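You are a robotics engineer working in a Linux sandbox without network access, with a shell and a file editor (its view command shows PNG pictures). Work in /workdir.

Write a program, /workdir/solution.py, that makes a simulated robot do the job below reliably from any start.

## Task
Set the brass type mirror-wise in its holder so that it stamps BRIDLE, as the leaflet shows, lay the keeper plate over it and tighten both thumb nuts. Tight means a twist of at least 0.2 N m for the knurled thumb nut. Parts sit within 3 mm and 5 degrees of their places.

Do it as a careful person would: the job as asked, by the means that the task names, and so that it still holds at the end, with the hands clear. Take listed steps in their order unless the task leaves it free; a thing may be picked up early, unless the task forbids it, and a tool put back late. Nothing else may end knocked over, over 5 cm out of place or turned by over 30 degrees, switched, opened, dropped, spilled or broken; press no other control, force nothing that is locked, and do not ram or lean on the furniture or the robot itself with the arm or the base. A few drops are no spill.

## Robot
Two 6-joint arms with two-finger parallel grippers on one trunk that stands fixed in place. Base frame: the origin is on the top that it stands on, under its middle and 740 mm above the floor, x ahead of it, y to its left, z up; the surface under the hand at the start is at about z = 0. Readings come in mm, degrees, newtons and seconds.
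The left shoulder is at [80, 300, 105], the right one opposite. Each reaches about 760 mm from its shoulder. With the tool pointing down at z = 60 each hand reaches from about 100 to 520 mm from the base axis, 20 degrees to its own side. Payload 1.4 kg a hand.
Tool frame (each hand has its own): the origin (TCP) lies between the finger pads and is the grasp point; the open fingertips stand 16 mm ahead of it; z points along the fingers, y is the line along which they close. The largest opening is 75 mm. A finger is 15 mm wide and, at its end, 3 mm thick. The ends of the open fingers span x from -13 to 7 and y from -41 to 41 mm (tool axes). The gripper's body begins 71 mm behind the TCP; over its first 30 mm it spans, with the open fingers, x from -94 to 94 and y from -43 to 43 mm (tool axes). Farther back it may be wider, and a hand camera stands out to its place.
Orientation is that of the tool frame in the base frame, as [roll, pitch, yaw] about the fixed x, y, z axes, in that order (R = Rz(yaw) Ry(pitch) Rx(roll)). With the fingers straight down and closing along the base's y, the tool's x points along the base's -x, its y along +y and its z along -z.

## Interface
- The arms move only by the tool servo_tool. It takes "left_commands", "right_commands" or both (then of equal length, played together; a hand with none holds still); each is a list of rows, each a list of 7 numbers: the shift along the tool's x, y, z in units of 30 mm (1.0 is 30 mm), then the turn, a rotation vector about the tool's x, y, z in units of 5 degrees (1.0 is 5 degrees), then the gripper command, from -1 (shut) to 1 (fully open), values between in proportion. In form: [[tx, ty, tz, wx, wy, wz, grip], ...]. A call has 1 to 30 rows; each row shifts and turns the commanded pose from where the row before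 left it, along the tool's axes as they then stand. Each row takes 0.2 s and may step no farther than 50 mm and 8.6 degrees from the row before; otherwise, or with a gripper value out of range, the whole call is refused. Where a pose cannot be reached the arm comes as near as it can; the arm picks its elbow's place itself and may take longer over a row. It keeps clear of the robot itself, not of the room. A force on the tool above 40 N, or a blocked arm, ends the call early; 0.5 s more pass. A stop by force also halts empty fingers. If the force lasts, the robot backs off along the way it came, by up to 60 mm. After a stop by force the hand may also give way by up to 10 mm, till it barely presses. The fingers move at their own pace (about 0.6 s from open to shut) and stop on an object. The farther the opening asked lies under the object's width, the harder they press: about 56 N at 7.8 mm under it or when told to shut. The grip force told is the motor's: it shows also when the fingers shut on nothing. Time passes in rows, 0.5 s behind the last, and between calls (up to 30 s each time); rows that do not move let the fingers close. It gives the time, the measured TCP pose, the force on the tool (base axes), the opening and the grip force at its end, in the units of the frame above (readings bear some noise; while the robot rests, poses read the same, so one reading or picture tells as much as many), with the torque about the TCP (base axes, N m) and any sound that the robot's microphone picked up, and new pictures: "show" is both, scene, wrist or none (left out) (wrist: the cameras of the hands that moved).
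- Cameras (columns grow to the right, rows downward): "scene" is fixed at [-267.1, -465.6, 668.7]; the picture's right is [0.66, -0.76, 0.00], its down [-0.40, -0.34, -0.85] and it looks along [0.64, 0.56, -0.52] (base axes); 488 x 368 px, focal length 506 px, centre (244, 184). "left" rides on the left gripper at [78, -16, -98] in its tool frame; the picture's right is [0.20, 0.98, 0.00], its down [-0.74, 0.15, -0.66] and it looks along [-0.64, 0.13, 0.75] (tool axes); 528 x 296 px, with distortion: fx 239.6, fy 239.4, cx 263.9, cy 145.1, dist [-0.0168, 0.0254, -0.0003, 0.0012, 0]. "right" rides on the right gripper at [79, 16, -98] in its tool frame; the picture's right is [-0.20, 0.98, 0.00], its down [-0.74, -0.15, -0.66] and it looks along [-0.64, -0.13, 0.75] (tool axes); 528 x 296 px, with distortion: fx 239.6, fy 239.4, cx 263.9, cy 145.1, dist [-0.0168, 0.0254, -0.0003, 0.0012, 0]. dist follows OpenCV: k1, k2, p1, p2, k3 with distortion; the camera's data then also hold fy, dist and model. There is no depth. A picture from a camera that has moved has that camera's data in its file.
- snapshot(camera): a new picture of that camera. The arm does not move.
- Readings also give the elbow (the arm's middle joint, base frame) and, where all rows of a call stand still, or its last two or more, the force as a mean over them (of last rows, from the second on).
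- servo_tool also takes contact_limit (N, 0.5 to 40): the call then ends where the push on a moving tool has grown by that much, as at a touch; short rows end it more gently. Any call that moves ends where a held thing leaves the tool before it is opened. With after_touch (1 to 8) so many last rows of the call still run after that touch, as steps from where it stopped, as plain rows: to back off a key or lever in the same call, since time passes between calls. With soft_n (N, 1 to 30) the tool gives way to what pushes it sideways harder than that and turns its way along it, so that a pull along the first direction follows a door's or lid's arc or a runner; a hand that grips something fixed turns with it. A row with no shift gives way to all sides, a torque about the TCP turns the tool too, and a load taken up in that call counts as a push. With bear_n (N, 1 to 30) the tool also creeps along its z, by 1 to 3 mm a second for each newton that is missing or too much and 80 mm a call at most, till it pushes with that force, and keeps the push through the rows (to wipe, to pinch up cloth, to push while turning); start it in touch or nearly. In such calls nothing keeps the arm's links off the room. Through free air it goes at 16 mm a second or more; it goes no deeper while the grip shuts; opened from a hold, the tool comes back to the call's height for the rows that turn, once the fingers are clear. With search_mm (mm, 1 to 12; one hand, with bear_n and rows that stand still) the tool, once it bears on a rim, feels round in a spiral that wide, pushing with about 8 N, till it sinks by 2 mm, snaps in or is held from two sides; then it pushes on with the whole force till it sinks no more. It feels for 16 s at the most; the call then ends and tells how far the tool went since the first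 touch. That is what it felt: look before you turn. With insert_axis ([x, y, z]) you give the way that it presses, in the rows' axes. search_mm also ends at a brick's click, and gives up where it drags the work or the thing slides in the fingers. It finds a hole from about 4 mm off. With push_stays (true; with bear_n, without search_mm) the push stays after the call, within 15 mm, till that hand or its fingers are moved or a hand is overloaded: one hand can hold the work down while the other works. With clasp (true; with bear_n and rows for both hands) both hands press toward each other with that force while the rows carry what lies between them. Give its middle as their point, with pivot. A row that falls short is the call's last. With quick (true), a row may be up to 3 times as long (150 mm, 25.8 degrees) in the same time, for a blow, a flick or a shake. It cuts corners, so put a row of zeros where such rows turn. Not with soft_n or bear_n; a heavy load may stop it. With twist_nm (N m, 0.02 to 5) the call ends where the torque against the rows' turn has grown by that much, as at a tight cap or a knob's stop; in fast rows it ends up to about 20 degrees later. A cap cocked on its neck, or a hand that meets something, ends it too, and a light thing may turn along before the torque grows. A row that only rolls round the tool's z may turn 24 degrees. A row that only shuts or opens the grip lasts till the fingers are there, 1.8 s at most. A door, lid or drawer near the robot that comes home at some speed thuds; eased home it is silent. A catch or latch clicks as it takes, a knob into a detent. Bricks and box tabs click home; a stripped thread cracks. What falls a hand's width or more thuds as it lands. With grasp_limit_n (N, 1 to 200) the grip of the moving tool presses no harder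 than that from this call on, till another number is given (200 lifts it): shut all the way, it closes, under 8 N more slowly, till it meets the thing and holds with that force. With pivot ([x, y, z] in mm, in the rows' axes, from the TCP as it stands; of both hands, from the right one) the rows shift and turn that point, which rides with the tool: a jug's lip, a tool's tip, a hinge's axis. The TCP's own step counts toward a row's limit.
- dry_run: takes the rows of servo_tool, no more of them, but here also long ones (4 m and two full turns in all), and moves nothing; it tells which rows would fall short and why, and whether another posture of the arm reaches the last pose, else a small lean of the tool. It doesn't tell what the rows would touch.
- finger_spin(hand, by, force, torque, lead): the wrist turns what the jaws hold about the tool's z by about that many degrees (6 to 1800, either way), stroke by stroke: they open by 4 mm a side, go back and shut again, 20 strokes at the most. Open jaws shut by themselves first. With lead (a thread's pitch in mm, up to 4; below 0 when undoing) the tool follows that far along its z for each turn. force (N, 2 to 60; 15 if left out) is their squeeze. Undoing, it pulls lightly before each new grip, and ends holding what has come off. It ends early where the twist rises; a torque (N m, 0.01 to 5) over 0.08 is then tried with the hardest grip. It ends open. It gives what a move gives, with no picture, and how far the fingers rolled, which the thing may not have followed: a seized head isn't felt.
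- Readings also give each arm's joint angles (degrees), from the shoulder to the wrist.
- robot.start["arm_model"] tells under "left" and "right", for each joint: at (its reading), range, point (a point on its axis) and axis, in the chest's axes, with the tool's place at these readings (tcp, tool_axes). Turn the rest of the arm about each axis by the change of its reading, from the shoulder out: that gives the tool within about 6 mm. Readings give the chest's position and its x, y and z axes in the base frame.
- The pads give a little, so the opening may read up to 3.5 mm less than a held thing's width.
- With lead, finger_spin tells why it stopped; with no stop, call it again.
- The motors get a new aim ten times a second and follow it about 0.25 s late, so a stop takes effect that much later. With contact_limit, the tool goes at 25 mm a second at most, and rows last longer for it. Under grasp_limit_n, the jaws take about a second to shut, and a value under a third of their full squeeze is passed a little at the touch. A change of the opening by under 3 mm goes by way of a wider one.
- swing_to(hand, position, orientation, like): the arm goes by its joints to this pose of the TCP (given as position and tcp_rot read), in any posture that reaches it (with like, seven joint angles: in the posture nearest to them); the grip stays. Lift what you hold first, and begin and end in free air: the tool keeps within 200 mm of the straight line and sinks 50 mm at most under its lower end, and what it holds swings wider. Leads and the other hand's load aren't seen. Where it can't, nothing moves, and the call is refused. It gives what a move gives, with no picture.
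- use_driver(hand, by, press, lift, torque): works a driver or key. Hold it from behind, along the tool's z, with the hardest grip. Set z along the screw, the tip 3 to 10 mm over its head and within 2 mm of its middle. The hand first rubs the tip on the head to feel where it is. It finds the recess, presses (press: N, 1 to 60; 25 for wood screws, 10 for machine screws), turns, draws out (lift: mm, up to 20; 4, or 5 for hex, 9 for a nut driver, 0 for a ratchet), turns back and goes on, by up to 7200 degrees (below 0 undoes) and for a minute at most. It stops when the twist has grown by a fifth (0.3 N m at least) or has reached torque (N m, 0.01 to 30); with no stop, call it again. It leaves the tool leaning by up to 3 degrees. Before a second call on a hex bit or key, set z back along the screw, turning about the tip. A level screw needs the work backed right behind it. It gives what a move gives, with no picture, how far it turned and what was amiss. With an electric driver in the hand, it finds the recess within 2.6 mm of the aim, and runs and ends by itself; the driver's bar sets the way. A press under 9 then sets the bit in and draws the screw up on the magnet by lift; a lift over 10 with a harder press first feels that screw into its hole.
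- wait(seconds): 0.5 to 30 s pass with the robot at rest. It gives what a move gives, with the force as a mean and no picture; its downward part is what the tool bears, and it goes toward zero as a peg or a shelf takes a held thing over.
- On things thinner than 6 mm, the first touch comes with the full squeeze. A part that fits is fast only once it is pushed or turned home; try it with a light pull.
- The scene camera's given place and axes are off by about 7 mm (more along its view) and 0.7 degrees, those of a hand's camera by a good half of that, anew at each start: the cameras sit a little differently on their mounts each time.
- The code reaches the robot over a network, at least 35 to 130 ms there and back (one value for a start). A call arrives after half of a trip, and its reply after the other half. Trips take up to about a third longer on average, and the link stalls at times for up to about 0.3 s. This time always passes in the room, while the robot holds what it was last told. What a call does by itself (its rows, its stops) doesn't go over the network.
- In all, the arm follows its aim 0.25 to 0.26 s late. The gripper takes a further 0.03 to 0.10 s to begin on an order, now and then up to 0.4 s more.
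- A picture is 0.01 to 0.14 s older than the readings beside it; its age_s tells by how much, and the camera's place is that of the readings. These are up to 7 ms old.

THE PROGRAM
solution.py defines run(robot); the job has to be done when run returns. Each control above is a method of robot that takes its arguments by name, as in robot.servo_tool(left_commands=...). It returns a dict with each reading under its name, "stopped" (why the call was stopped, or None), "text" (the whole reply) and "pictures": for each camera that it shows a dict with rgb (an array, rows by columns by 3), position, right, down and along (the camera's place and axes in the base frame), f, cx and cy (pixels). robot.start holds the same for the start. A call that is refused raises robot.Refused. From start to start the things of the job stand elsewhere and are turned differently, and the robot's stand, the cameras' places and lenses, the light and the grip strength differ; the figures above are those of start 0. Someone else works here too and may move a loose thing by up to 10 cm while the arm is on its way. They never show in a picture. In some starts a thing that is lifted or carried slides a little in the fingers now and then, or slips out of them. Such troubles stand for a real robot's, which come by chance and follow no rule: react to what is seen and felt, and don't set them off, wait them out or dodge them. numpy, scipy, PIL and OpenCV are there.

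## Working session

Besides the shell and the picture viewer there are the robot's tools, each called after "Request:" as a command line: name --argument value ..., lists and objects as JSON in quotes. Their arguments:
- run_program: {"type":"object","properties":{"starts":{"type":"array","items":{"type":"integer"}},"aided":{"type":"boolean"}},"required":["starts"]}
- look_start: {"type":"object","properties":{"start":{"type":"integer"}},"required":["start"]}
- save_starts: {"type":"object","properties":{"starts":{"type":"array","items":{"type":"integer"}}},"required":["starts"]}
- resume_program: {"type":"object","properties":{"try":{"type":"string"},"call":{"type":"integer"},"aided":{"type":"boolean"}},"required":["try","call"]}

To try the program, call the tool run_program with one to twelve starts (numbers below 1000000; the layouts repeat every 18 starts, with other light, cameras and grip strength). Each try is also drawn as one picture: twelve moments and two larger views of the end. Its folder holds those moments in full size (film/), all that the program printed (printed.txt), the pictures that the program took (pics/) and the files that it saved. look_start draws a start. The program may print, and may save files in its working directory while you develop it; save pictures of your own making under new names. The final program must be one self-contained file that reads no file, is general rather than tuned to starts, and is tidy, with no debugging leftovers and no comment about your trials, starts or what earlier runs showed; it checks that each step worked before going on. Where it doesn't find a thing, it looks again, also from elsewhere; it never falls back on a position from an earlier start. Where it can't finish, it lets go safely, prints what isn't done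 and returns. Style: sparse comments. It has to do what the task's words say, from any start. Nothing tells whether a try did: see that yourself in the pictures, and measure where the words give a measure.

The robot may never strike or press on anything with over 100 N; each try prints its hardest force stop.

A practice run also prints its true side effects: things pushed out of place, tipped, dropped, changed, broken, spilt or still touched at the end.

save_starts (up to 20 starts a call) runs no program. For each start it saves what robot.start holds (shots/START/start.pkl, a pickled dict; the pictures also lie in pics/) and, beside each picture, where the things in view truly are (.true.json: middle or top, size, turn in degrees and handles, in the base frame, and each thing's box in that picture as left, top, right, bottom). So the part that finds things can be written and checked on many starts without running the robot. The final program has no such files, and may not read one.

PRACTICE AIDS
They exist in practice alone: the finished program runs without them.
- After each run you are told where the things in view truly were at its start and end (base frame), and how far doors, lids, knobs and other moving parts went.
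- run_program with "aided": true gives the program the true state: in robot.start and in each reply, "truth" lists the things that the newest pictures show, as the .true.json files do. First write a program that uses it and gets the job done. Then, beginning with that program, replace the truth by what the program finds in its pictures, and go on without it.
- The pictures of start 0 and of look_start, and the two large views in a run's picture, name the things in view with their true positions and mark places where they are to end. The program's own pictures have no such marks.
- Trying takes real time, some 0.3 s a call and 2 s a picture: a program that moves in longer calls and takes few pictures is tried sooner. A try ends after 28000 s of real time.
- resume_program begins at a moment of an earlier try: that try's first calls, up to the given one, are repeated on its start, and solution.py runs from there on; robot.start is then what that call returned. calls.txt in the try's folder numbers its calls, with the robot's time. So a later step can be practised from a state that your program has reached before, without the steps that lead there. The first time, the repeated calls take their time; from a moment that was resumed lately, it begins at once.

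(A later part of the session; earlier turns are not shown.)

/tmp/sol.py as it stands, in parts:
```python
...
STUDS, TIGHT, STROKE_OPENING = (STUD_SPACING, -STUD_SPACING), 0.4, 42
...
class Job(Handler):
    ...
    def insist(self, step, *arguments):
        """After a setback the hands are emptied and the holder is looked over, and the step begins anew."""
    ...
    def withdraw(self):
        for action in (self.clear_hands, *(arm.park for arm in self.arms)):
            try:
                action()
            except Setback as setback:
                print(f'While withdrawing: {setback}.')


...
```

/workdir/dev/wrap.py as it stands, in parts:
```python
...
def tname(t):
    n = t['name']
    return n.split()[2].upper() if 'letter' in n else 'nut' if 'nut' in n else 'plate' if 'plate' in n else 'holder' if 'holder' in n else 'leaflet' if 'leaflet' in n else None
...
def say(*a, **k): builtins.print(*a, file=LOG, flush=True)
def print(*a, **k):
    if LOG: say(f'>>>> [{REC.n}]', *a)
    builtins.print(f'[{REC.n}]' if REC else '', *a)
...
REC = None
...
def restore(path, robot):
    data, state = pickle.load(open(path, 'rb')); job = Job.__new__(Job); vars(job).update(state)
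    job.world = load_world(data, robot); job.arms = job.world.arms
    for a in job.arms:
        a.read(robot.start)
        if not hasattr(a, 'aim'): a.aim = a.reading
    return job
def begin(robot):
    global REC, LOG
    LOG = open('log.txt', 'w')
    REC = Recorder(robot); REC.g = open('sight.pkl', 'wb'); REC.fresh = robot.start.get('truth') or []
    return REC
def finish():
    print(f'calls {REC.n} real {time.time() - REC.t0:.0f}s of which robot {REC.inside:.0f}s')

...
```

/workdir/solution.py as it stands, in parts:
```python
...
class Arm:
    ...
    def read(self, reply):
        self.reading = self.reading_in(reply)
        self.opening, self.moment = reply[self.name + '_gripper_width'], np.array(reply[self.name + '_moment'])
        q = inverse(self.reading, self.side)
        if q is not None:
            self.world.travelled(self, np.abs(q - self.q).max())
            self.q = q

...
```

```bash
cd /workdir && cat src/g_steps*
```

```text
# ---------------------------------------------------------------- the job

SLOTS = dict(zip(WORD, (51.3, 31.1, 10.9, -9.3, -29.5, -50.6)))
STUDS, TIGHT, STROKE_OPENING = (STUD_SPACING, -STUD_SPACING), 0.4, 42


def headings(start, end):
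    return np.linspace(start, end, 2 + int(abs(end - start)) // 8)[1:]


class Job(Handler):
    def on_holder(self, x, z, yaw=0):
        return self.world.get('holder').pose @ flat(x, 0, z, yaw)

    def offset(self, thing, x, z):
        """Where a thing is against a place on the holder: shifts along, across and up, and its tilt."""
        T = inv(self.on_holder(x, z)) @ thing.where()
        return np.r_[T[:3, 3], tilt(T)]

    def at_place(self, thing, x, z, limits):
        return thing in self.world.standing() and (np.abs(self.offset(thing, x, z)) < limits).all()

    def confirm(self, thing, in_order):
        """Makes sure by a picture that a thing is at its place; in doubt, looks again from elsewhere."""
        for looks_left in (2, 1, 0):
            if thing.seen == self.world.pictures and in_order():
                return
            if looks_left and thing in self.world.things:
                self.world.loosen(thing, (2, 2, 2, 1, 1, 1))
                self.look_at(carry(thing.pose, thing.shape.points), 250 if thing.small else 350)
        raise Setback(f'{thing.title} is not at its place')

    # ---- the type

    def block_places(self, letter):
        return [self.on_holder(SLOTS[letter], POCKET_FLOOR, yaw) for yaw in ((0, 180) if letter == 'I' else (0,))]

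    def followers(self, letter):
        """The blocks in the pocket that belong after this one."""
        return [block for later in WORD[WORD.index(letter) + 1:] for block in self.world.all(later)
                if self.at_place(block, 0, POCKET_FLOOR, (58, 8, 4, 10))]

    def seated(self, letter):
        block = self.world.get(letter)
        return (self.at_place(block, SLOTS[letter], POCKET_FLOOR, (3.5, 3, 3, 5))
                and any(abs(heading(inv(place) @ block.pose)) < 8 for place in self.block_places(letter)))

    def check_row(self, letters):
        row = [carry(self.on_holder(SLOTS[letter], POCKET_FLOOR), PLAIN_BLOCK.points) for letter in letters]
        sighting = self.look_at(np.vstack(row), 260)
        for letter in letters:
            if sighting and not self.world.sure(letter):
                sighting.find_upright(self.on_holder(SLOTS[letter], POCKET_FLOOR), span=6, yaws=(0, 180))

    def set_type(self, letters):
        """Sees to it that these letters stand in the pocket; all but the last should do so already."""
        for _ in range(2):
            if not all(map(self.seated, letters[:-1])):
                self.check_row(letters[:-1])
        for letter in letters:
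            if not self.seated(letter):
                self.block(letter)
            if not self.seated(letter):
                for block in reversed(self.followers(letter)):
                    self.move_aside(block)
                self.seat_block(letter)

    def seat_block(self, letter):
        """The foot enters the pocket tilted, slides to the near wall and so drops in; then it closes up the row."""
        arm, place = self.fetch(lambda: self.block(letter), lambda: self.block_places(letter))
        block, slot, last = arm.held, SLOTS[letter], letter == WORD[-1]
        yaw = wrap(heading(place) - heading(self.on_holder(0, 0)))

        def aim(along, across, z, roll, pitch=0):
            R = rot('y', pitch) @ rot('x', roll) @ rot('z', yaw)
            return self.on_holder(slot, 0) @ pose((along, across, z), R) @ inv(block.pose)

        self.hover(arm, aim(-7, 3, POCKET_FLOOR, 8))
        for attempt in range(3):
            arm.settle(aim(-7, 3, TYPE_TOP + 9, 8), 2.5, 2)
            arm.lower(aim(-7, 3, POCKET_RIM + 9, 8))
            self.look(arm)
            arm.settle(aim(-7, 3, POCKET_RIM + 6, 8), 2, 1.5, 4)
            along = 10 if last else -6
            arm.aim = arm.reading
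            arm.press([aim(along, 3, POCKET_RIM + 4, 8), aim(along, 2, POCKET_RIM - 6, 8),
                       aim(along, -15, POCKET_RIM - 6, 7), aim(along / 2, -10, POCKET_FLOOR - 4, 3),
                       aim(0, 0, POCKET_FLOOR - 6, 0)], 4)
            if self.offset(block, slot, POCKET_FLOOR)[2] < 3:
                break
            if attempt and self.work_down(arm, aim, POCKET_FLOOR, 3, .7):
                break
            arm.ease(1)
            self.world.loosen(self.world.get('holder'), resting(1, .3))
        else:
            raise Setback(f'{block.title} did not go into the pocket')
        if last:
            arm.press([aim(-4, 0, POCKET_FLOOR - 3, 0)], 4)
        else:
            arm.press([aim(8, 0, POCKET_FLOOR + 1, 0, -2), aim(17, 2, POCKET_FLOOR + 2, 0, -4),
                       aim(19, -2, POCKET_FLOOR + 2, 0, -4), aim(11, 0, POCKET_FLOOR - 3, 0, -2)], 4)
        arm.ease()
        along = min(self.offset(block, slot, POCKET_FLOOR)[0], 1)
        self.release(arm, self.on_holder(slot + along, POCKET_FLOOR, yaw), resting(1.5, 1), 8)
        self.world.loosen(self.world.get('holder'), resting(.4, .1))
        self.look(arm)
        self.confirm(block, lambda: self.seated(letter))

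    def work_down(self, arm, aim, seat, slack, sway):
        """Presses the held part down to its seat, circling ever wider while it catches; tells whether it got there."""
        def height():
            return self.offset(arm.held, 0, 0)[2]

        arm.aim, reach = arm.reading, 3
        while reach < 8:
            before = height()
            arm.press([aim(0, 0, max(before - 11, seat - 6), 0)])
            if height() < seat + slack:
                return True
            if height() > before - 3:
                depth, phases = height() - 5, np.arange(0, 360, 45) + 100 * reach
                spins = sway * reach * np.sin(np.radians(2 * phases + 70 * reach))
                circle = [aim(*rot('z', phase)[:2, 0] * reach, depth, spin) for phase, spin in zip(phases, spins)]
                arm.press(circle + [aim(0, 0, depth, 0)], 7)
                reach += 1
        return height() < seat + slack

    # ---- the plate

    def plate_on(self):
        return self.at_place(self.plate(), 0, PLATE_SEAT, (4, 4, 3, 3))

    def lay_plate(self):
        if self.plate_on():
            return
        self.check_row(WORD)
        self.set_type(WORD)
        arm, place = self.fetch(self.plate, lambda: [self.on_holder(0, PLATE_SEAT, yaw) for yaw in (0, 180)])
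        plate, yaw = arm.held, heading(place) - heading(self.on_holder(0, 0))

        def aim(along, across, z, spin):
            return self.on_holder(along + .3, z) @ flat(0, across, 0, yaw + spin) @ inv(plate.pose)

        self.hover(arm, aim(0, 0, PLATE_SEAT, 0))
        for _ in range(3):
            arm.settle(aim(0, 0, TYPE_TOP + 5, 0), 1.2, .6)
            self.look(arm)
            arm.settle(aim(0, 0, TYPE_TOP + 1, 0), .7, .35)
            down = self.work_down(arm, aim, PLATE_SEAT, 2.7, .5) or self.offset(plate, 0, PLATE_SEAT)[2] < 7
            self.world.loosen(self.world.get('holder'), resting(.5, .2))
            if down:
                arm.ease()
                self.release(arm, self.on_holder(0, PLATE_SEAT, yaw), np.array([1, 1, 1, 1, .5, .6]))
                self.look(arm)
                return self.confirm(plate, self.plate_on)
            arm.ease(1)
            arm.move(raised(arm.tool, TYPE_TOP + 16 - self.offset(plate, 0, 0)[2]), 6)
            self.world.loosen(plate, (1, 0, 1, 0, 4, 0))
            self.look(arm)
        raise Setback('the plate did not go down over the type')

    # ---- the nuts

    def nut_on(self, x):
        return next((nut for nut in self.nuts() if self.at_place(nut, x, NUT_SEAT + 2, (4, 4, 6.2, 25))), None)

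    def loose_nut(self, x):
        taken = self.nut_on(-x)
        return min((nut for nut in self.nuts() if nut is not taken), key=lambda nut: norm(self.offset(nut, x, 0)[:2]))

    def set_nut(self, x):
        arm, place = self.fetch(lambda: self.loose_nut(x),
                                lambda: [self.on_holder(x, NUT_START, yaw) for yaw in range(0, 360, 15)])
        nut, yaw = arm.held, heading(place) - heading(self.on_holder(0, 0))

        def aim(along, across, z, spin):
            return self.on_holder(x + along, z) @ flat(0, across, 0, yaw + spin) @ inv(nut.pose)

        self.hover(arm, aim(0, 0, NUT_START, 0))
        for slack in (1.8, 2.6, 3.4):
            arm.settle(aim(0, 0, STUD_TOP + 7, 0), 2, 1.5)
            self.look(arm)
            arm.settle(aim(0, 0, STUD_TOP + 2, 0), .9, 1)
            if self.work_down(arm, aim, NUT_START - 1, slack, 0) and norm(self.offset(nut, x, 0)[:2]) < 3:
                arm.ease()
                self.release(arm, self.on_holder(x, NUT_START), resting(1, .1), 16)
                self.look(arm)
                self.confirm(nut, lambda: self.at_place(nut, x, NUT_START - 1, (3, 3, 3.2, 6)))
                return nut
            arm.ease(1)
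            arm.move(raised(arm.tool, 10), 6)
        raise Setback('the nut did not go onto its stud')

    def plan_stroke(self, nut, x):
        """The arm, the grasp and the run of headings that turn a nut on this stud farthest in one go."""
        skip, options = [nut, self.world.get('plate'), self.world.get('holder')], []
        for lean, arm in itertools.product(LEANS, self.arms):
            if options and max(options)[0] > 160:
                break
            grasp = Grasp(0, lean, 26, 4.5)
            free = [arm.can_work(self.on_holder(x, NUT_SEAT, -yaw) @ grasp.pose, STROKE_OPENING, None, skip, 2, 6)
                    for yaw in range(0, 360, 8)]
            for start in np.flatnonzero(np.array(free) & ~np.roll(free, 1)):
                length = np.argmin(np.roll(free, -start))
                options.append((8 * length - abs(lean), len(options), arm, grasp, -8 * (start + np.arange(length))))
        if not options or len(max(options)[4]) < 4:
            raise Setback('no hand has room to turn the nut')
        return max(options)[2:]

    @staticmethod
    def stroke(arm, aim, first, last):
        """Turns the gripped nut, slowly where the twist rises. Gives the heading reached and whether it is tight."""
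        def reached():
            return first - (heading(aim(first)) - heading(arm.tool) + 30) % 360 + 30

        idle, yaw, alarm = max(arm.moment[2], 0), first, .2
        while yaw > last + 4:
            stopped = arm.press(map(aim, headings(yaw, last)), 12, twist_nm=alarm)
            yaw, alarm = reached() if stopped else last, alarm + .05
            for step in range(14):
                twist = arm.moment[2] - idle
                if norm(arm.error(aim(yaw))[:2]) > 7 or abs(arm.opening - 26) > 3:
                    raise Setback('the fingers slid off the nut')
                if twist > TIGHT:
                    return yaw, True
                if yaw < last - 1 or not stopped or step > 3 and twist < .12:
                    break
                yaw -= 3
                arm.press([aim(yaw)], 12, rest=1)
        return yaw, False

    def fasten(self, x):
        nut = self.nut_on(x) or self.set_nut(x)
        arm, grasp, yaws = self.plan_stroke(nut, x)
        first, last = yaws[[0, -1]]

        def aim(yaw):
            return flat(*nut.pose[:3, 3], heading(self.on_holder(0, 0)) + yaw) @ grasp.pose

        self.use(arm).rise()
        arm.set_opening(STROKE_OPENING, False)
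        self.hover(arm, aim(first))
        arm.settle(arm.above(aim(first), None), 2.5, 2)
        if not arm.lower(raised(aim(first), 4)):
            raise Setback('something was in the way of the nut')
        for _ in range(2 + 2800 // (first - last)):
            self.look(arm)
            if nut not in self.world.things or norm(self.offset(nut, x, 0)[:2]) > 4:
                raise Setback('the nut left its stud')
            arm.settle(aim(first), 1.5, 2)
            arm.aim = arm.reading
            if not arm.grasp(grasp.width):
                raise Setback('the nut was not caught on its stud')
            nut.misses = 0
            yaw, tight = self.stroke(arm, aim, first, last)
            nut.pose = raised(nut.pose, -min(PITCH * (first - yaw) / 360, self.offset(nut, x, NUT_SEAT)[2]))
            arm.set_opening(STROKE_OPENING)
            self.world.loosen(self.world.get('holder'), resting(.3, .1))
            if tight:
                arm.rise()
                self.world.loosen(nut, (0, 0, 3, 0, 0, 0))
                self.look(arm)
                return self.confirm(nut, lambda: self.at_place(nut, x, NUT_SEAT, (3, 3, 3, 6)))
            if arm.press(map(aim, headings(yaw, first)), 12):
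                raise Setback('the hand met something beside the nut')
        raise Setback('the nut does not get tight')

    # ---- the whole job

    def clear_hands(self):
        for arm in self.arms:
            if not arm.held and arm.grip < -.99 and arm.opening > 5:
                arm.set_opening(STROKE_OPENING)
            arm.rise()
            try:
                if arm.held:
                    self.put_down(arm)
            finally:
                if arm.held:
                    self.put_back(arm)

    def insist(self, step, *arguments):
        """After a setback the hands are emptied and the holder is looked over, and the step begins anew."""
        self.setbacks = 0
        for attempt in range(12):
            try:
                if attempt:
                    self.clear_hands()
                if attempt and not self.world.fallen:
                    self.setbacks += 1
                    for holder in self.world.all('holder'):
                        self.look_at(carry(holder.pose, HOLDER.points), 330)
                return step(*arguments)
            except Setback as setback:
                last = setback
                print(f'Setback: {setback}.')
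        raise last

    def steps(self):
        yield 'finding the parts', self.survey
        for count, letter in enumerate(WORD, 1):
            yield f'setting the {letter}', self.set_type, WORD[:count]
        yield 'laying the keeper plate', self.lay_plate
        yield 'tightening the right nut', self.fasten, STUDS[0]
        yield 'tightening the left nut', self.fasten, STUDS[1]
        yield 'going over the right nut again', self.fasten, STUDS[0]

    def withdraw(self):
        for action in (self.clear_hands, *(arm.park for arm in self.arms)):
            try:
                action()
            except Setback as setback:
                print(f'While withdrawing: {setback}.')


def run(robot):
    job = Job(robot)
    steps = list(job.steps())
    try:
        while steps:
            job.insist(*steps[0][1:])
            steps.pop(0)
    except Exception as reason:
        print(f'Gave up: {reason}. Not done: {", ".join(step[0] for step in steps)}.')
    else:
        print(f'The type is set to stamp {WORD}, the keeper plate is on and both nuts are tight.')
    job.withdraw()
```

```bash
cd /workdir && ls runs | tail -14; ls runs/027_start6044; tail -5 runs/027_start6044/calls.txt | cut -c1-200; tail -30 runs/027_start6044/printed.txt | cut -c1-220; ls dev
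```

```text
025_start4103
026_start4103
027_start4084
027_start6006
027_start6025
027_start6044
027_start6063
027_start6082
027_start6101
027_start6120
027_start6139
027_start6158
027_start6177
027_start6196
calls.txt
cp119.pkl
cp139.pkl
cp179.pkl
cp20.pkl
cp214.pkl
cp241.pkl
cp357.pkl
cp44.pkl
cp477.pkl
cp495.pkl
cp80.pkl
film
film.png
log.pkl
log.txt
pics
printed.txt
sight.pkl
solution.py
492 978.4 s servo_tool
493 979.8 s servo_tool
494 980.9 s servo_tool
495 981.7 s servo_tool
496 986.3 s servo_tool
[495] The type is set to stamp BRIDLE, the keeper plate is on and both nuts are tight.
[496] calls 496 real 2031s of which robot 1981s
base.py
build.py
c.sh
cams0.pkl
ed.py
ends.py
final_v1.py
fit0.py
kin0.py
lib.py
mont.py
mp.py
off.py
pm.py
rp.py
seed.pkl
st.py
st2.py
t1.py
t10.py
t11.py
t12.py
t13.py
t14.py
t15.py
t16.py
t17.py
t18.py
t19.py
t2.py
t20.py
t21.py
t22.py
t23.py
t24.py
t25.py
t26.py
t27.py
t28.py
t29.py
t3.py
t30.py
t31.py
t32.py
t33.py
t34.py
t35.py
t36.py
t37.py
t38.py
t39.py
t4.py
t40.py
t41.py
t42.py
t43.py
t44.py
t45.py
t46.py
t47.py
t48.py
t49.py
t5.py
t6.py
t7.py
t8.py
t9.py
vis0.py
wrap.py
x1.py
x10.py
x11.py
x2.py
x3.py
x4.py
x5.py
x6.py
x7.py
x8.py
x9.py
```

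```bash
cd /workdir && cat > /tmp/unused.py <<'E'
import ast,re,collections
src=open('solution.py').read()
t=ast.parse(src)
defs=[]
for n in ast.walk(t):
    if isinstance(n,(ast.FunctionDef,ast.ClassDef)): defs.append(n.name)
for n in t.body:
    if isinstance(n,ast.Assign):
        for tg in n.targets:
            for m in ast.walk(tg):
                if isinstance(m,ast.Name): defs.append(m.id)
    if isinstance(n,(ast.Import,ast.ImportFrom)):
        for a in n.names: defs.append((a.asname or a.name).split('.')[0])
c=collections.Counter(re.findall(r'\w+',src))
print([d for d in defs if c[d]<2])
# unused locals
for f in ast.walk(t):
    if isinstance(f,ast.FunctionDef):
        st={m.id for m in ast.walk(f) if isinstance(m,ast.Name) and isinstance(m.ctx,ast.Store)}
        ld={m.id for m in ast.walk(f) if isinstance(m,ast.Name) and isinstance(m.ctx,ast.Load)}
        args={a.arg for a in f.args.args}
        u=(st|args)-ld-{'_','self'}
        if u: print(f.name,u)
attrs=collections.Counter()
for m in ast.walk(t):
    if isinstance(m,ast.Attribute): attrs[(m.attr,type(m.ctx).__name__)]+=1
print('attrs only stored',[a for (a,k) in attrs if k=='Store' and (a,'Load') not in attrs])
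E
python3 /tmp/unused.py; head -30 solution.py; grep -n "#" solution.py | grep -v "# ----" | cut -c1-150 | head -30
```

```text
[]
attrs only stored []
"""Sets the brass type mirror-wise in its holder, lays the keeper plate over it and tightens both thumb nuts.

The hand cameras fit models of the parts to their pictures. One Kalman filter keeps the parts' poses together with
each arm's kinematic errors, so the arms calibrate themselves as they work. Lengths are in mm, angles in degrees.
"""
import copy
import functools
import itertools

import cv2
import numpy as np
from scipy.spatial.transform import Rotation

WORD = 'BRIDLE'


class Setback(Exception):
    """A step did not work; the job takes stock and goes on."""


# ---------------------------------------------------------------- geometry

norm = np.linalg.norm
UP, DOWN = np.array([0, 0, 1.]), np.diag([-1., 1., -1.])


def rot(axis, angle):
    c, s = np.cos(np.radians(angle)), np.sin(np.radians(angle))
    i, j = {'x': (1, 2), 'y': (2, 0), 'z': (0, 1)}[axis]
    R = np.eye(3)
369:# The hand in the tool frame. A finger's section at each z: its back edge in x and its thickness.
774:# How a fallen part is sought: its shape, the grid (span, step, rise), the attitudes tried, and the doubt left.
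```

```bash
cd /workdir && cat dev/wrap.py | head -90; echo ------; cat dev/x9.py | head -30; echo -----; cat dev/x11.py | head -40; echo ----; cat dev/build.py
```

```text
# ---- development wrapper
import pickle, time, sys, os, traceback
np.set_printoptions(precision=2, suppress=True, linewidth=200)
def tname(t):
    n = t['name']
    return n.split()[2].upper() if 'letter' in n else 'nut' if 'nut' in n else 'plate' if 'plate' in n else 'holder' if 'holder' in n else 'leaflet' if 'leaflet' in n else None
LIMIT = 3600
import builtins
LOG = None
def say(*a, **k): builtins.print(*a, file=LOG, flush=True)
def print(*a, **k):
    if LOG: say(f'>>>> [{REC.n}]', *a)
    builtins.print(f'[{REC.n}]' if REC else '', *a)
class Recorder:
    def __init__(s, robot):
        s.robot, s.start, s.Refused, s.n, s.truth = robot, robot.start, robot.Refused, 0, {}
        s.f = open('log.pkl', 'wb'); s.keep('start', {}, robot.start); s.t0 = time.time(); s.inside = 0
    def keep(s, name, kw, r):
        pickle.dump((name, kw, dict(r, real=time.time())), s.f); s.f.flush()
        if r.get('pictures'): s.fresh = r.get('truth') or []
    def __getattr__(s, name):
        def call(**kw):
            if time.time() - s.t0 > LIMIT: raise SystemError('dev time limit')
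            t = time.time(); r = getattr(s.robot, name)(**kw); s.inside += time.time() - t; s.n += 1; s.keep(name, kw, r)
            if r.get('stopped'): say(f'   [{s.n}] stopped:', r['stopped'])
            extra = [k for k in r if not k.startswith(('left_', 'right_', 'chest', 'left joints', 'right joints')) and k not in ('stopped', 'text', 'pictures', 'truth', 'time_s')]
            if extra: say(f'   [{s.n}] extra:', {k: r[k] for k in extra})
            return r
        return call
def truth_errors(world, truth, arm):
    out = []
    for th in world.things:
        if th.misses: out.append(th.name + '!' * th.misses)
        if th.seen != world.pictures: continue
        c = [t for t in truth if tname(t) == th.name or th.name == 'block' and 'letter' in t['name']]; W = th.where()
        if th.name == 'leaflet' or not c: out.append(f'{th.name}@{W[0,3]:.0f},{W[1,3]:.0f},{heading(W):.0f}'); continue
        P = carry(W, th.shape.centre)
        t = min(c, key=lambda t: norm(np.array(t['centre'][:2]) - P[:2])); d = P - t['centre']
        a = 0 if th.name == 'nut' else wrap(heading(W) - t['yaw'])
        if th.name in 'IH' or not th.small: a = wrap(2 * a) / 2
        out.append(f"{th.name}{'*' if th.hand else ''} {d[0]:.1f},{d[1]:.1f},{d[2]:.1f},{a:.0f}")
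    return ' | '.join(out) + (' hints ' + ' '.join(f'{k[0]}{s[0]:.0f},{s[1]:.0f}' for k, s in world.hints) if world.hints else '')
REC = None
_init = Sighting.__init__
def _logged(self, world, arm, picture):
    pickle.dump((REC.n, dump_world(world), arm.name, picture, REC.fresh), REC.g); REC.g.flush()
    t = time.time(); _init(self, world, arm, picture)
    say(f'  [{REC.n}] pic {world.pictures} {arm.name[0]} {time.time() - t:.1f}s', truth_errors(world, REC.fresh, arm))
Sighting.__init__ = _logged
SHAPES = dict(BLOCKS, holder=HOLDER, plate=PLATE, nut=NUT, leaflet=LEAFLET, rests=RESTS, block=PLAIN_BLOCK)
def dump_world(w):
    plain = lambda o, drop: {k: v for k, v in vars(o).items() if k not in drop}
    return pickle.dumps(dict(world=plain(w, ('arms', 'things')),
        arms=[dict(plain(a, ('robot', 'world', 'lens', 'model', 'held', 'reply')), lens=vars(a.lens), model=(a.side, a.model.drawn_mount, a.model.errors)) for a in w.arms],
        things=[dict(plain(t, ('shape', 'hand')), hand=t.hand and w.arms.index(t.hand)) for t in w.things]))
def load_world(data, robot=None):
    d = pickle.loads(data); w = World(); vars(w).update(d['world'])
    for a in d['arms']:
        arm = Arm.__new__(Arm); vars(arm).update(a, robot=robot, world=w, held=None); arm.lens = Lens.__new__(Lens); vars(arm.lens).update(a['lens']); arm.model = Calibration(*a['model']); w.arms.append(arm)
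    for t in d['things']:
        th = Thing(t['name'], SHAPES[t['name']], t['pose'], t['slot']); vars(th).update(t); th.hand = None if t['hand'] is None else w.arms[t['hand']]
        if th.hand: th.hand.held = th
        w.things.append(th)
    return w
def checkpoint(job, label=''):
    state = {k: v for k, v in vars(job).items() if k not in ('world', 'arms', 'left', 'right')}
    pickle.dump((dump_world(job.world), state), open(f'cp{REC.n}.pkl', 'wb')); say(f'== checkpoint {REC.n} {label}')
def restore(path, robot):
    data, state = pickle.load(open(path, 'rb')); job = Job.__new__(Job); vars(job).update(state)
    job.world = load_world(data, robot); job.arms = job.world.arms
    for a in job.arms:
        a.read(robot.start)
        if not hasattr(a, 'aim'): a.aim = a.reading
    return job
def begin(robot):
    global REC, LOG
    LOG = open('log.txt', 'w')
    REC = Recorder(robot); REC.g = open('sight.pkl', 'wb'); REC.fresh = robot.start.get('truth') or []
    return REC
def finish():
    print(f'calls {REC.n} real {time.time() - REC.t0:.0f}s of which robot {REC.inside:.0f}s')

VERBOSE = True
_read = Arm.read
def _lread(self, reply): _read(self, reply); self.force = np.array(reply[self.name + '_contact_force'])
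Arm.read = _lread
_move = Arm.move
def _lmove(self, T, stride=20.0, **o):
    e0 = self.error(T); r = _move(self, T, stride, **o)
    if VERBOSE: say(f'    [{REC.n}] move', e0, '->', self.error(T), 'F', self.force, o or '')
------
LIMIT = 5000
_insist = Job.insist
def _linsist(self, step, *a):
    say(f'==== [{REC.n}] {step.__name__} {a} t={time.time() - REC.t0:.0f}')
    r = _insist(self, step, *a); checkpoint(self, f'{step.__name__} {a}')
    h = next((t for t in REC.fresh if tname(t) == 'holder'), None)
    if h: say('     true', h['centre'], h['yaw'], [(tname(t), *carry(inv(flat(*h['centre'][:2], 0, h['yaw'])), t['centre']).round(1).tolist(), t['yaw'], t['tilt']) for t in REC.fresh if tname(t) not in (None, 'leaflet', 'holder') and norm(np.array(t['centre'][:2]) - h['centre'][:2]) < 105])
    return r
Job.insist = _linsist
_stroke = Job.stroke
def _lstroke(arm, aim, first, last):
    r = _stroke(arm, aim, first, last); say(f'   stroke {first}..{last} ->', r, 'M', arm.moment[2], 'open', arm.opening, 'err', arm.error(aim(r[0]))); return r
Job.stroke = staticmethod(_lstroke)
_call = Arm.call
def _lcall(self, **kw):
    try: return _call(self, **kw)
    finally:
        for l in self.reply['text'].split('\n'):
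            if 'sound' in l or 'hear' in l: say(f'   [{REC.n}]', l)
Arm.call = _lcall
_run = run
def run(robot):
    robot = begin(robot)
    try: _run(robot)
    except Exception: traceback.print_exc(file=sys.stdout); traceback.print_exc(file=LOG)
    finish()
-----
def run(robot):
    robot = begin(robot); job = Job(robot); job.insist(job.survey)
    def step(locate, places):
        if not done:
            done.append(1); job.fetch(locate, places); job.resting_place = lambda *a: None
            raise Setback('test')
        del job.resting_place
        t = locate(); print('found', t.name, t.centre(), [a.held for a in job.arms])
    done = []; job.insist(step, lambda: job.block('R'), lambda: job.block_places('R'))
    done = []; job.insist(step, lambda: job.loose_nut(100), lambda: [job.on_holder(100, NUT_START, y) for y in range(0, 360, 15)])
    job.withdraw(); finish()
----
import sys, glob
def text(extra=()):
    parts = [open(f).read().rstrip('\n') for f in sorted(glob.glob('/workdir/src/[a-z]_*.py'))] + [open(f).read() for f in extra]
    return '\n\n\n'.join(parts).rstrip('\n') + '\n'
if __name__ == '__main__':
    open('/workdir/solution.py', 'w').write(text(sys.argv[1:]))
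```

```bash
cd /workdir && tail -42 runs/027_start6044/log.txt | cut -c1-200
```

```text
    [462] press ->  F [-0.5  0.5 -0.6] M [-0.01  0.4   0.07] {'twist_nm': 0.2}
   stroke -184..-384 -> (np.int64(-384), False) M 0.07 open 25.6 err [ 0.55  0.75 -0.38  0.38 -0.18 -0.73]
    [464] press ->  F [ 0.4 -1.3 -0.4] M [ 0.01  0.01 -0.02] 
  [465] pic 93 l 0.4s leaflet@583,85,-90 | plate 1.9,0.5,0.2,-0 | T 2.3,2.1,-0.3,-1 | rests@336,137,-90 | E 1.7,0.7,0.2,-0 | nut 1.5,1.1,0.0,0 hints b321,-221
    [466] move [-1.2   0.91 -1.1   0.07  0.2   0.22] -> [ 0.76  0.21  0.57 -0.06 -0.27  0.02] F [ 0.9  0.1 -1. ] 
   [468] stopped: stopped in row 25 (left hand): the torque grew by the amount asked; the commanded pose is now the measured one
   [468] extra: {'stopped in row 25 (left hand)': 'the torque grew by the amount asked; the commanded pose is now the measured one'}
    [468] press ->  F [ 1.4 -0.2 -0.1] M [ 0.1   0.37 -0.02] {'twist_nm': 0.2}
    [469] press ->  F [ 2.3 -0.2  0. ] M [0.   0.32 0.16] {'rest': 1}
    [470] press ->  F [ 0.5  0.4 -0.7] M [0.   0.29 0.13] {'rest': 1}
    [471] press ->  F [ 0.6 -1.   0. ] M [0.03 0.34 0.26] {'rest': 1}
    [472] press ->  F [ 1.1 -0.1 -1.4] M [0.12 0.33 0.27] {'rest': 1}
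    [473] press ->  F [-0.3  0.4 -0.7] M [0.14 0.3  0.35] {'rest': 1}
    [474] press ->  F [-1.6  0.5 -2.1] M [-0.12 -0.19  0.42] {'rest': 1}
   stroke -184..-384 -> (np.float64(-382.48042371424964), True) M 0.42 open 26.0 err [ 0.52 -0.51  1.43  0.48 -0.29 -3.4 ]
    [476] move [ 0.    0.   30.09  0.    0.    0.  ] -> [ 2.05 -0.77  2.74 -0.16 -0.67  0.1 ] F [ 1.5  0.2 -0.2] 
  [477] pic 94 l 0.3s holder 1.3,0.5,-0.1,-0 | plate 1.7,0.3,0.4,-0 | rests@336,136,-90 | E 1.7,0.5,0.2,-0 | nut 1.4,1.0,-0.4,0 hints b321,-221
== checkpoint 477 fasten (-100.0,)
     true [465.0, 85.0, 28.0] -90.0 [('B', 51.0, 0.0, 36.0, -90.0, 0), ('R', 31.0, 0.0, 36.0, -90.0, 0), ('I', 11.0, 0.0, 36.0, 90.0, 0), ('D', -9.0, 0.0, 36.0, -90.0, 0), ('L', -29.0, 0.0, 36.0, -90.
==== [477] fasten (100.0,) t=1969
[477] plan_stroke 
  [480] pic 95 r 0.2s holder 1.2,0.6,-0.4,-0 | nut 1.2,0.4,-0.9,0 | plate 1.6,0.3,0.1,-0 | rests@336,136,-90 | B 1.4,0.4,0.1,0 | nut 1.3,0.9,-0.8,0 hints b321,-221
    [481] move [-0.51  1.21 -3.96  0.15  0.23  0.13] -> [-0.36  0.48  0.96  0.18  0.06  0.02] F [0.4 0.6 0.7] 
    [482] move [ -0.36   0.48 -24.37   0.18   0.06   0.02] -> [-0.52  0.62  5.11  0.06 -0.32  0.23] F [3.  1.9 1.8] {'contact_limit': 22}
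  [483] pic 96 r 0.3s holder 1.1,0.6,-0.3,0 | nut 1.2,0.4,-0.7,0 | plate 1.5,0.4,0.2,-0 | rests@336,137,-90 | B 1.4,0.5,0.1,0 | nut 1.2,1.0,-0.9,0 hints b321,-221
    [484] move [-0.08  0.23  2.72  0.26 -0.36  0.21] -> [ 0.2  -1.09  0.46 -0.18 -0.19 -0.12] F [4.3 2.2 1. ] 
   [486] stopped: stopped in row 2 (right hand): the torque grew by the amount asked; the commanded pose is now the measured one
   [486] extra: {'stopped in row 2 (right hand)': 'the torque grew by the amount asked; the commanded pose is now the measured one'}
    [486] press ->  F [-4.7 -1.5 -0.5] M [ 0.2 -0.5 -0.2] {'twist_nm': 0.2}
    [487] press ->  F [ 1.5  1.2 -1.1] M [-0.04  0.02  0.1 ] {'rest': 1}
    [488] press ->  F [2.2 0.8 0.4] M [-0.09  0.02  0.21] {'rest': 1}
    [489] press ->  F [ 2.3  0.5 -0.3] M [-0.01  0.03  0.24] {'rest': 1}
    [490] press ->  F [ 1.   0.2 -0.2] M [-0.02  0.01  0.28] {'rest': 1}
    [491] press ->  F [1.3 0.2 0.7] M [ 0.08 -0.05  0.36] {'rest': 1}
    [492] press ->  F [ 1.7 -0.3 -0.4] M [0.03 0.15 0.47] {'rest': 1}
   stroke -168..-304 -> (np.float64(-187.05514146252472), True) M 0.47 open 25.2 err [-0.14 -1.57  1.36 -0.65  0.46 -3.74]
    [494] move [ 0.    0.   31.89  0.    0.    0.  ] -> [ 0.75 -0.56  1.98 -0.03 -0.25  0.34] F [-0.5  0.   0.6] 
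  [495] pic 97 r 0.5s holder 1.0,0.5,-0.4,-0 | leaflet@583,85,-90 | nut 0.9,0.3,-0.4,0 | plate 1.3,0.2,0.2,-0 | rests@336,137,-90 | B 1.2,0.4,0.1,0 hints b321,-221
== checkpoint 495 fasten (100.0,)
     true [465.0, 85.0, 28.0] -90.0 [('B', 51.0, 0.0, 36.0, -90.0, 0), ('R', 31.0, 0.0, 36.0, -90.0, 0), ('I', 11.0, 0.0, 36.0, 90.0, 0), ('D', -9.0, 0.0, 36.0, -90.0, 0), ('L', -29.0, 0.0, 36.0, -90.
>>>> [495] The type is set to stamp BRIDLE, the keeper plate is on and both nuts are tight.
>>>> [496] calls 496 real 2031s of which robot 1981s
```

```bash
cd /workdir && sed -n '/^_insist/,/^_run/p' dev/x9.py | sed '$d' > dev/x12.py && cat >> dev/x12.py <<'E'
def nuts_truth():
    say('nuts', [(t['centre'], t['yaw']) for t in REC.fresh if tname(t) == 'nut']); builtins.print('nuts', [(t['centre'], t['yaw']) for t in REC.fresh if tname(t) == 'nut'])
def run(robot):
    robot = begin(robot); job = restore('/workdir/runs/027_start6044/cp495.pkl', robot); nuts_truth()
    for x in (STUDS[1], STUDS[0], STUDS[1]):
        job.insist(job.fasten, x); nuts_truth()
    job.withdraw(); finish()
E
grep -n "cp[0-9]*.pkl\|restore(" dev/x*.py | head -5; python3 dev/build.py dev/wrap.py dev/x12.py
```

```text
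dev/x12.py:23:    robot = begin(robot); job = restore('/workdir/runs/027_start6044/cp495.pkl', robot); nuts_truth()
dev/x2.py:3:    job = restore('/workdir/runs/008_start0/cp30.pkl', robot); arm = job.arms[0]
dev/x3.py:4:        job = restore('/workdir/runs/008_start0/cp30.pkl', robot); arm = job.arms[0]; thing = arm.held
```

Request:
resume_program --try "027_start6044" --call 496 --aided true

```text
start 6044: the program ran to its end; ended at 1058 s after 47 calls; force stops 0; side effects: none; picture: runs/028_start6044/film.png
truly, at the start (base frame, mm): brass letter b block middle [532.0, -35.0, 26.0], turned -82.0 degrees; brass letter r block middle [379.0, 442.0, 26.0], turned -150.0 degrees; brass letter i block middle [502.0, -290.0, 26.0], turned 16.0 degrees; brass letter d block middle [392.0, 153.0, 26.0], turned -143.0 degrees; brass letter l block middle [407.0, -172.0, 26.0], turned 21.0 degrees; brass letter e block middle [529.0, 393.0, 26.0], turned -171.0 degrees; slotted keeper plate middle [335.0, 135.0, 23.0], turned -90.0 degrees; knurled thumb nut middle [539.0, 214.0, 15.0], turned -162.0 degrees; knurled thumb nut middle [545.0, -250.0, 15.0], turned -177.0 degrees; brass letter t block middle [460.0, 320.0, 26.0], turned -97.0 degrees; brass letter h block middle [320.0, -220.0, 26.0], turned -84.0 degrees; brass letter p block middle [320.0, 390.0, 26.0], turned -95.0 degrees; steel type holder middle [465.0, 85.0, 28.0], turned -90.0 degrees; brass type work board middle [500.0, 85.0, 10.0], turned -90.0 degrees; brass type leaflet middle [679.0, 85.0, 142.0], turned -90.0 degrees
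truly, at the end (base frame, mm): brass letter r block middle [465.0, 54.0, 36.0], turned -90.0 degrees; brass letter i block middle [465.0, 74.0, 36.0], turned 90.0 degrees; brass letter d block middle [465.0, 94.0, 36.0], turned -90.0 degrees; brass letter l block middle [465.0, 114.0, 36.0], turned -90.0 degrees; brass letter e block middle [465.0, 135.0, 36.0], turned -90.0 degrees; slotted keeper plate middle [464.0, 85.0, 33.0], turned -90.0 degrees; knurled thumb nut middle [465.0, 185.0, 43.0], turned 44.0 degrees; brass letter p block middle [320.0, 390.0, 26.0], turned -95.0 degrees; brass letter h block middle [320.0, -220.0, 26.0], turned -84.0 degrees; brass letter t block middle [460.0, 320.0, 26.0], turned -97.0 degrees; steel type holder middle [465.0, 85.0, 28.0], turned -90.0 degrees; brass type work board middle [500.0, 85.0, 10.0], turned -90.0 degrees
nuts [([465.0, -15.0, 43.0], 124.0), ([465.0, 185.0, 43.0], 47.0)]
nuts [([465.0, -15.0, 43.0], 124.0), ([465.0, 185.0, 43.0], 45.0)]
nuts [([465.0, -15.0, 43.0], 120.0), ([465.0, 185.0, 43.0], 45.0)]
nuts [([465.0, -15.0, 43.0], 120.0), ([465.0, 185.0, 43.0], 44.0)]
[47] calls 47 real 82s of which robot 77s
```

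```bash
cd /workdir && python3 dev/build.py && cp solution.py dev/final_v2.py && tail -3 solution.py && python3 -c "
import ast;ast.parse(open('solution.py').read());print([ (n, n%18) for n in range(7002,7002+19*12,19)])"
```

```text
    else:
        print(f'The type is set to stamp {WORD}, the keeper plate is on and both nuts are tight.')
    job.withdraw()
[(7002, 0), (7021, 1), (7040, 2), (7059, 3), (7078, 4), (7097, 5), (7116, 6), (7135, 7), (7154, 8), (7173, 9), (7192, 10), (7211, 11)]
```

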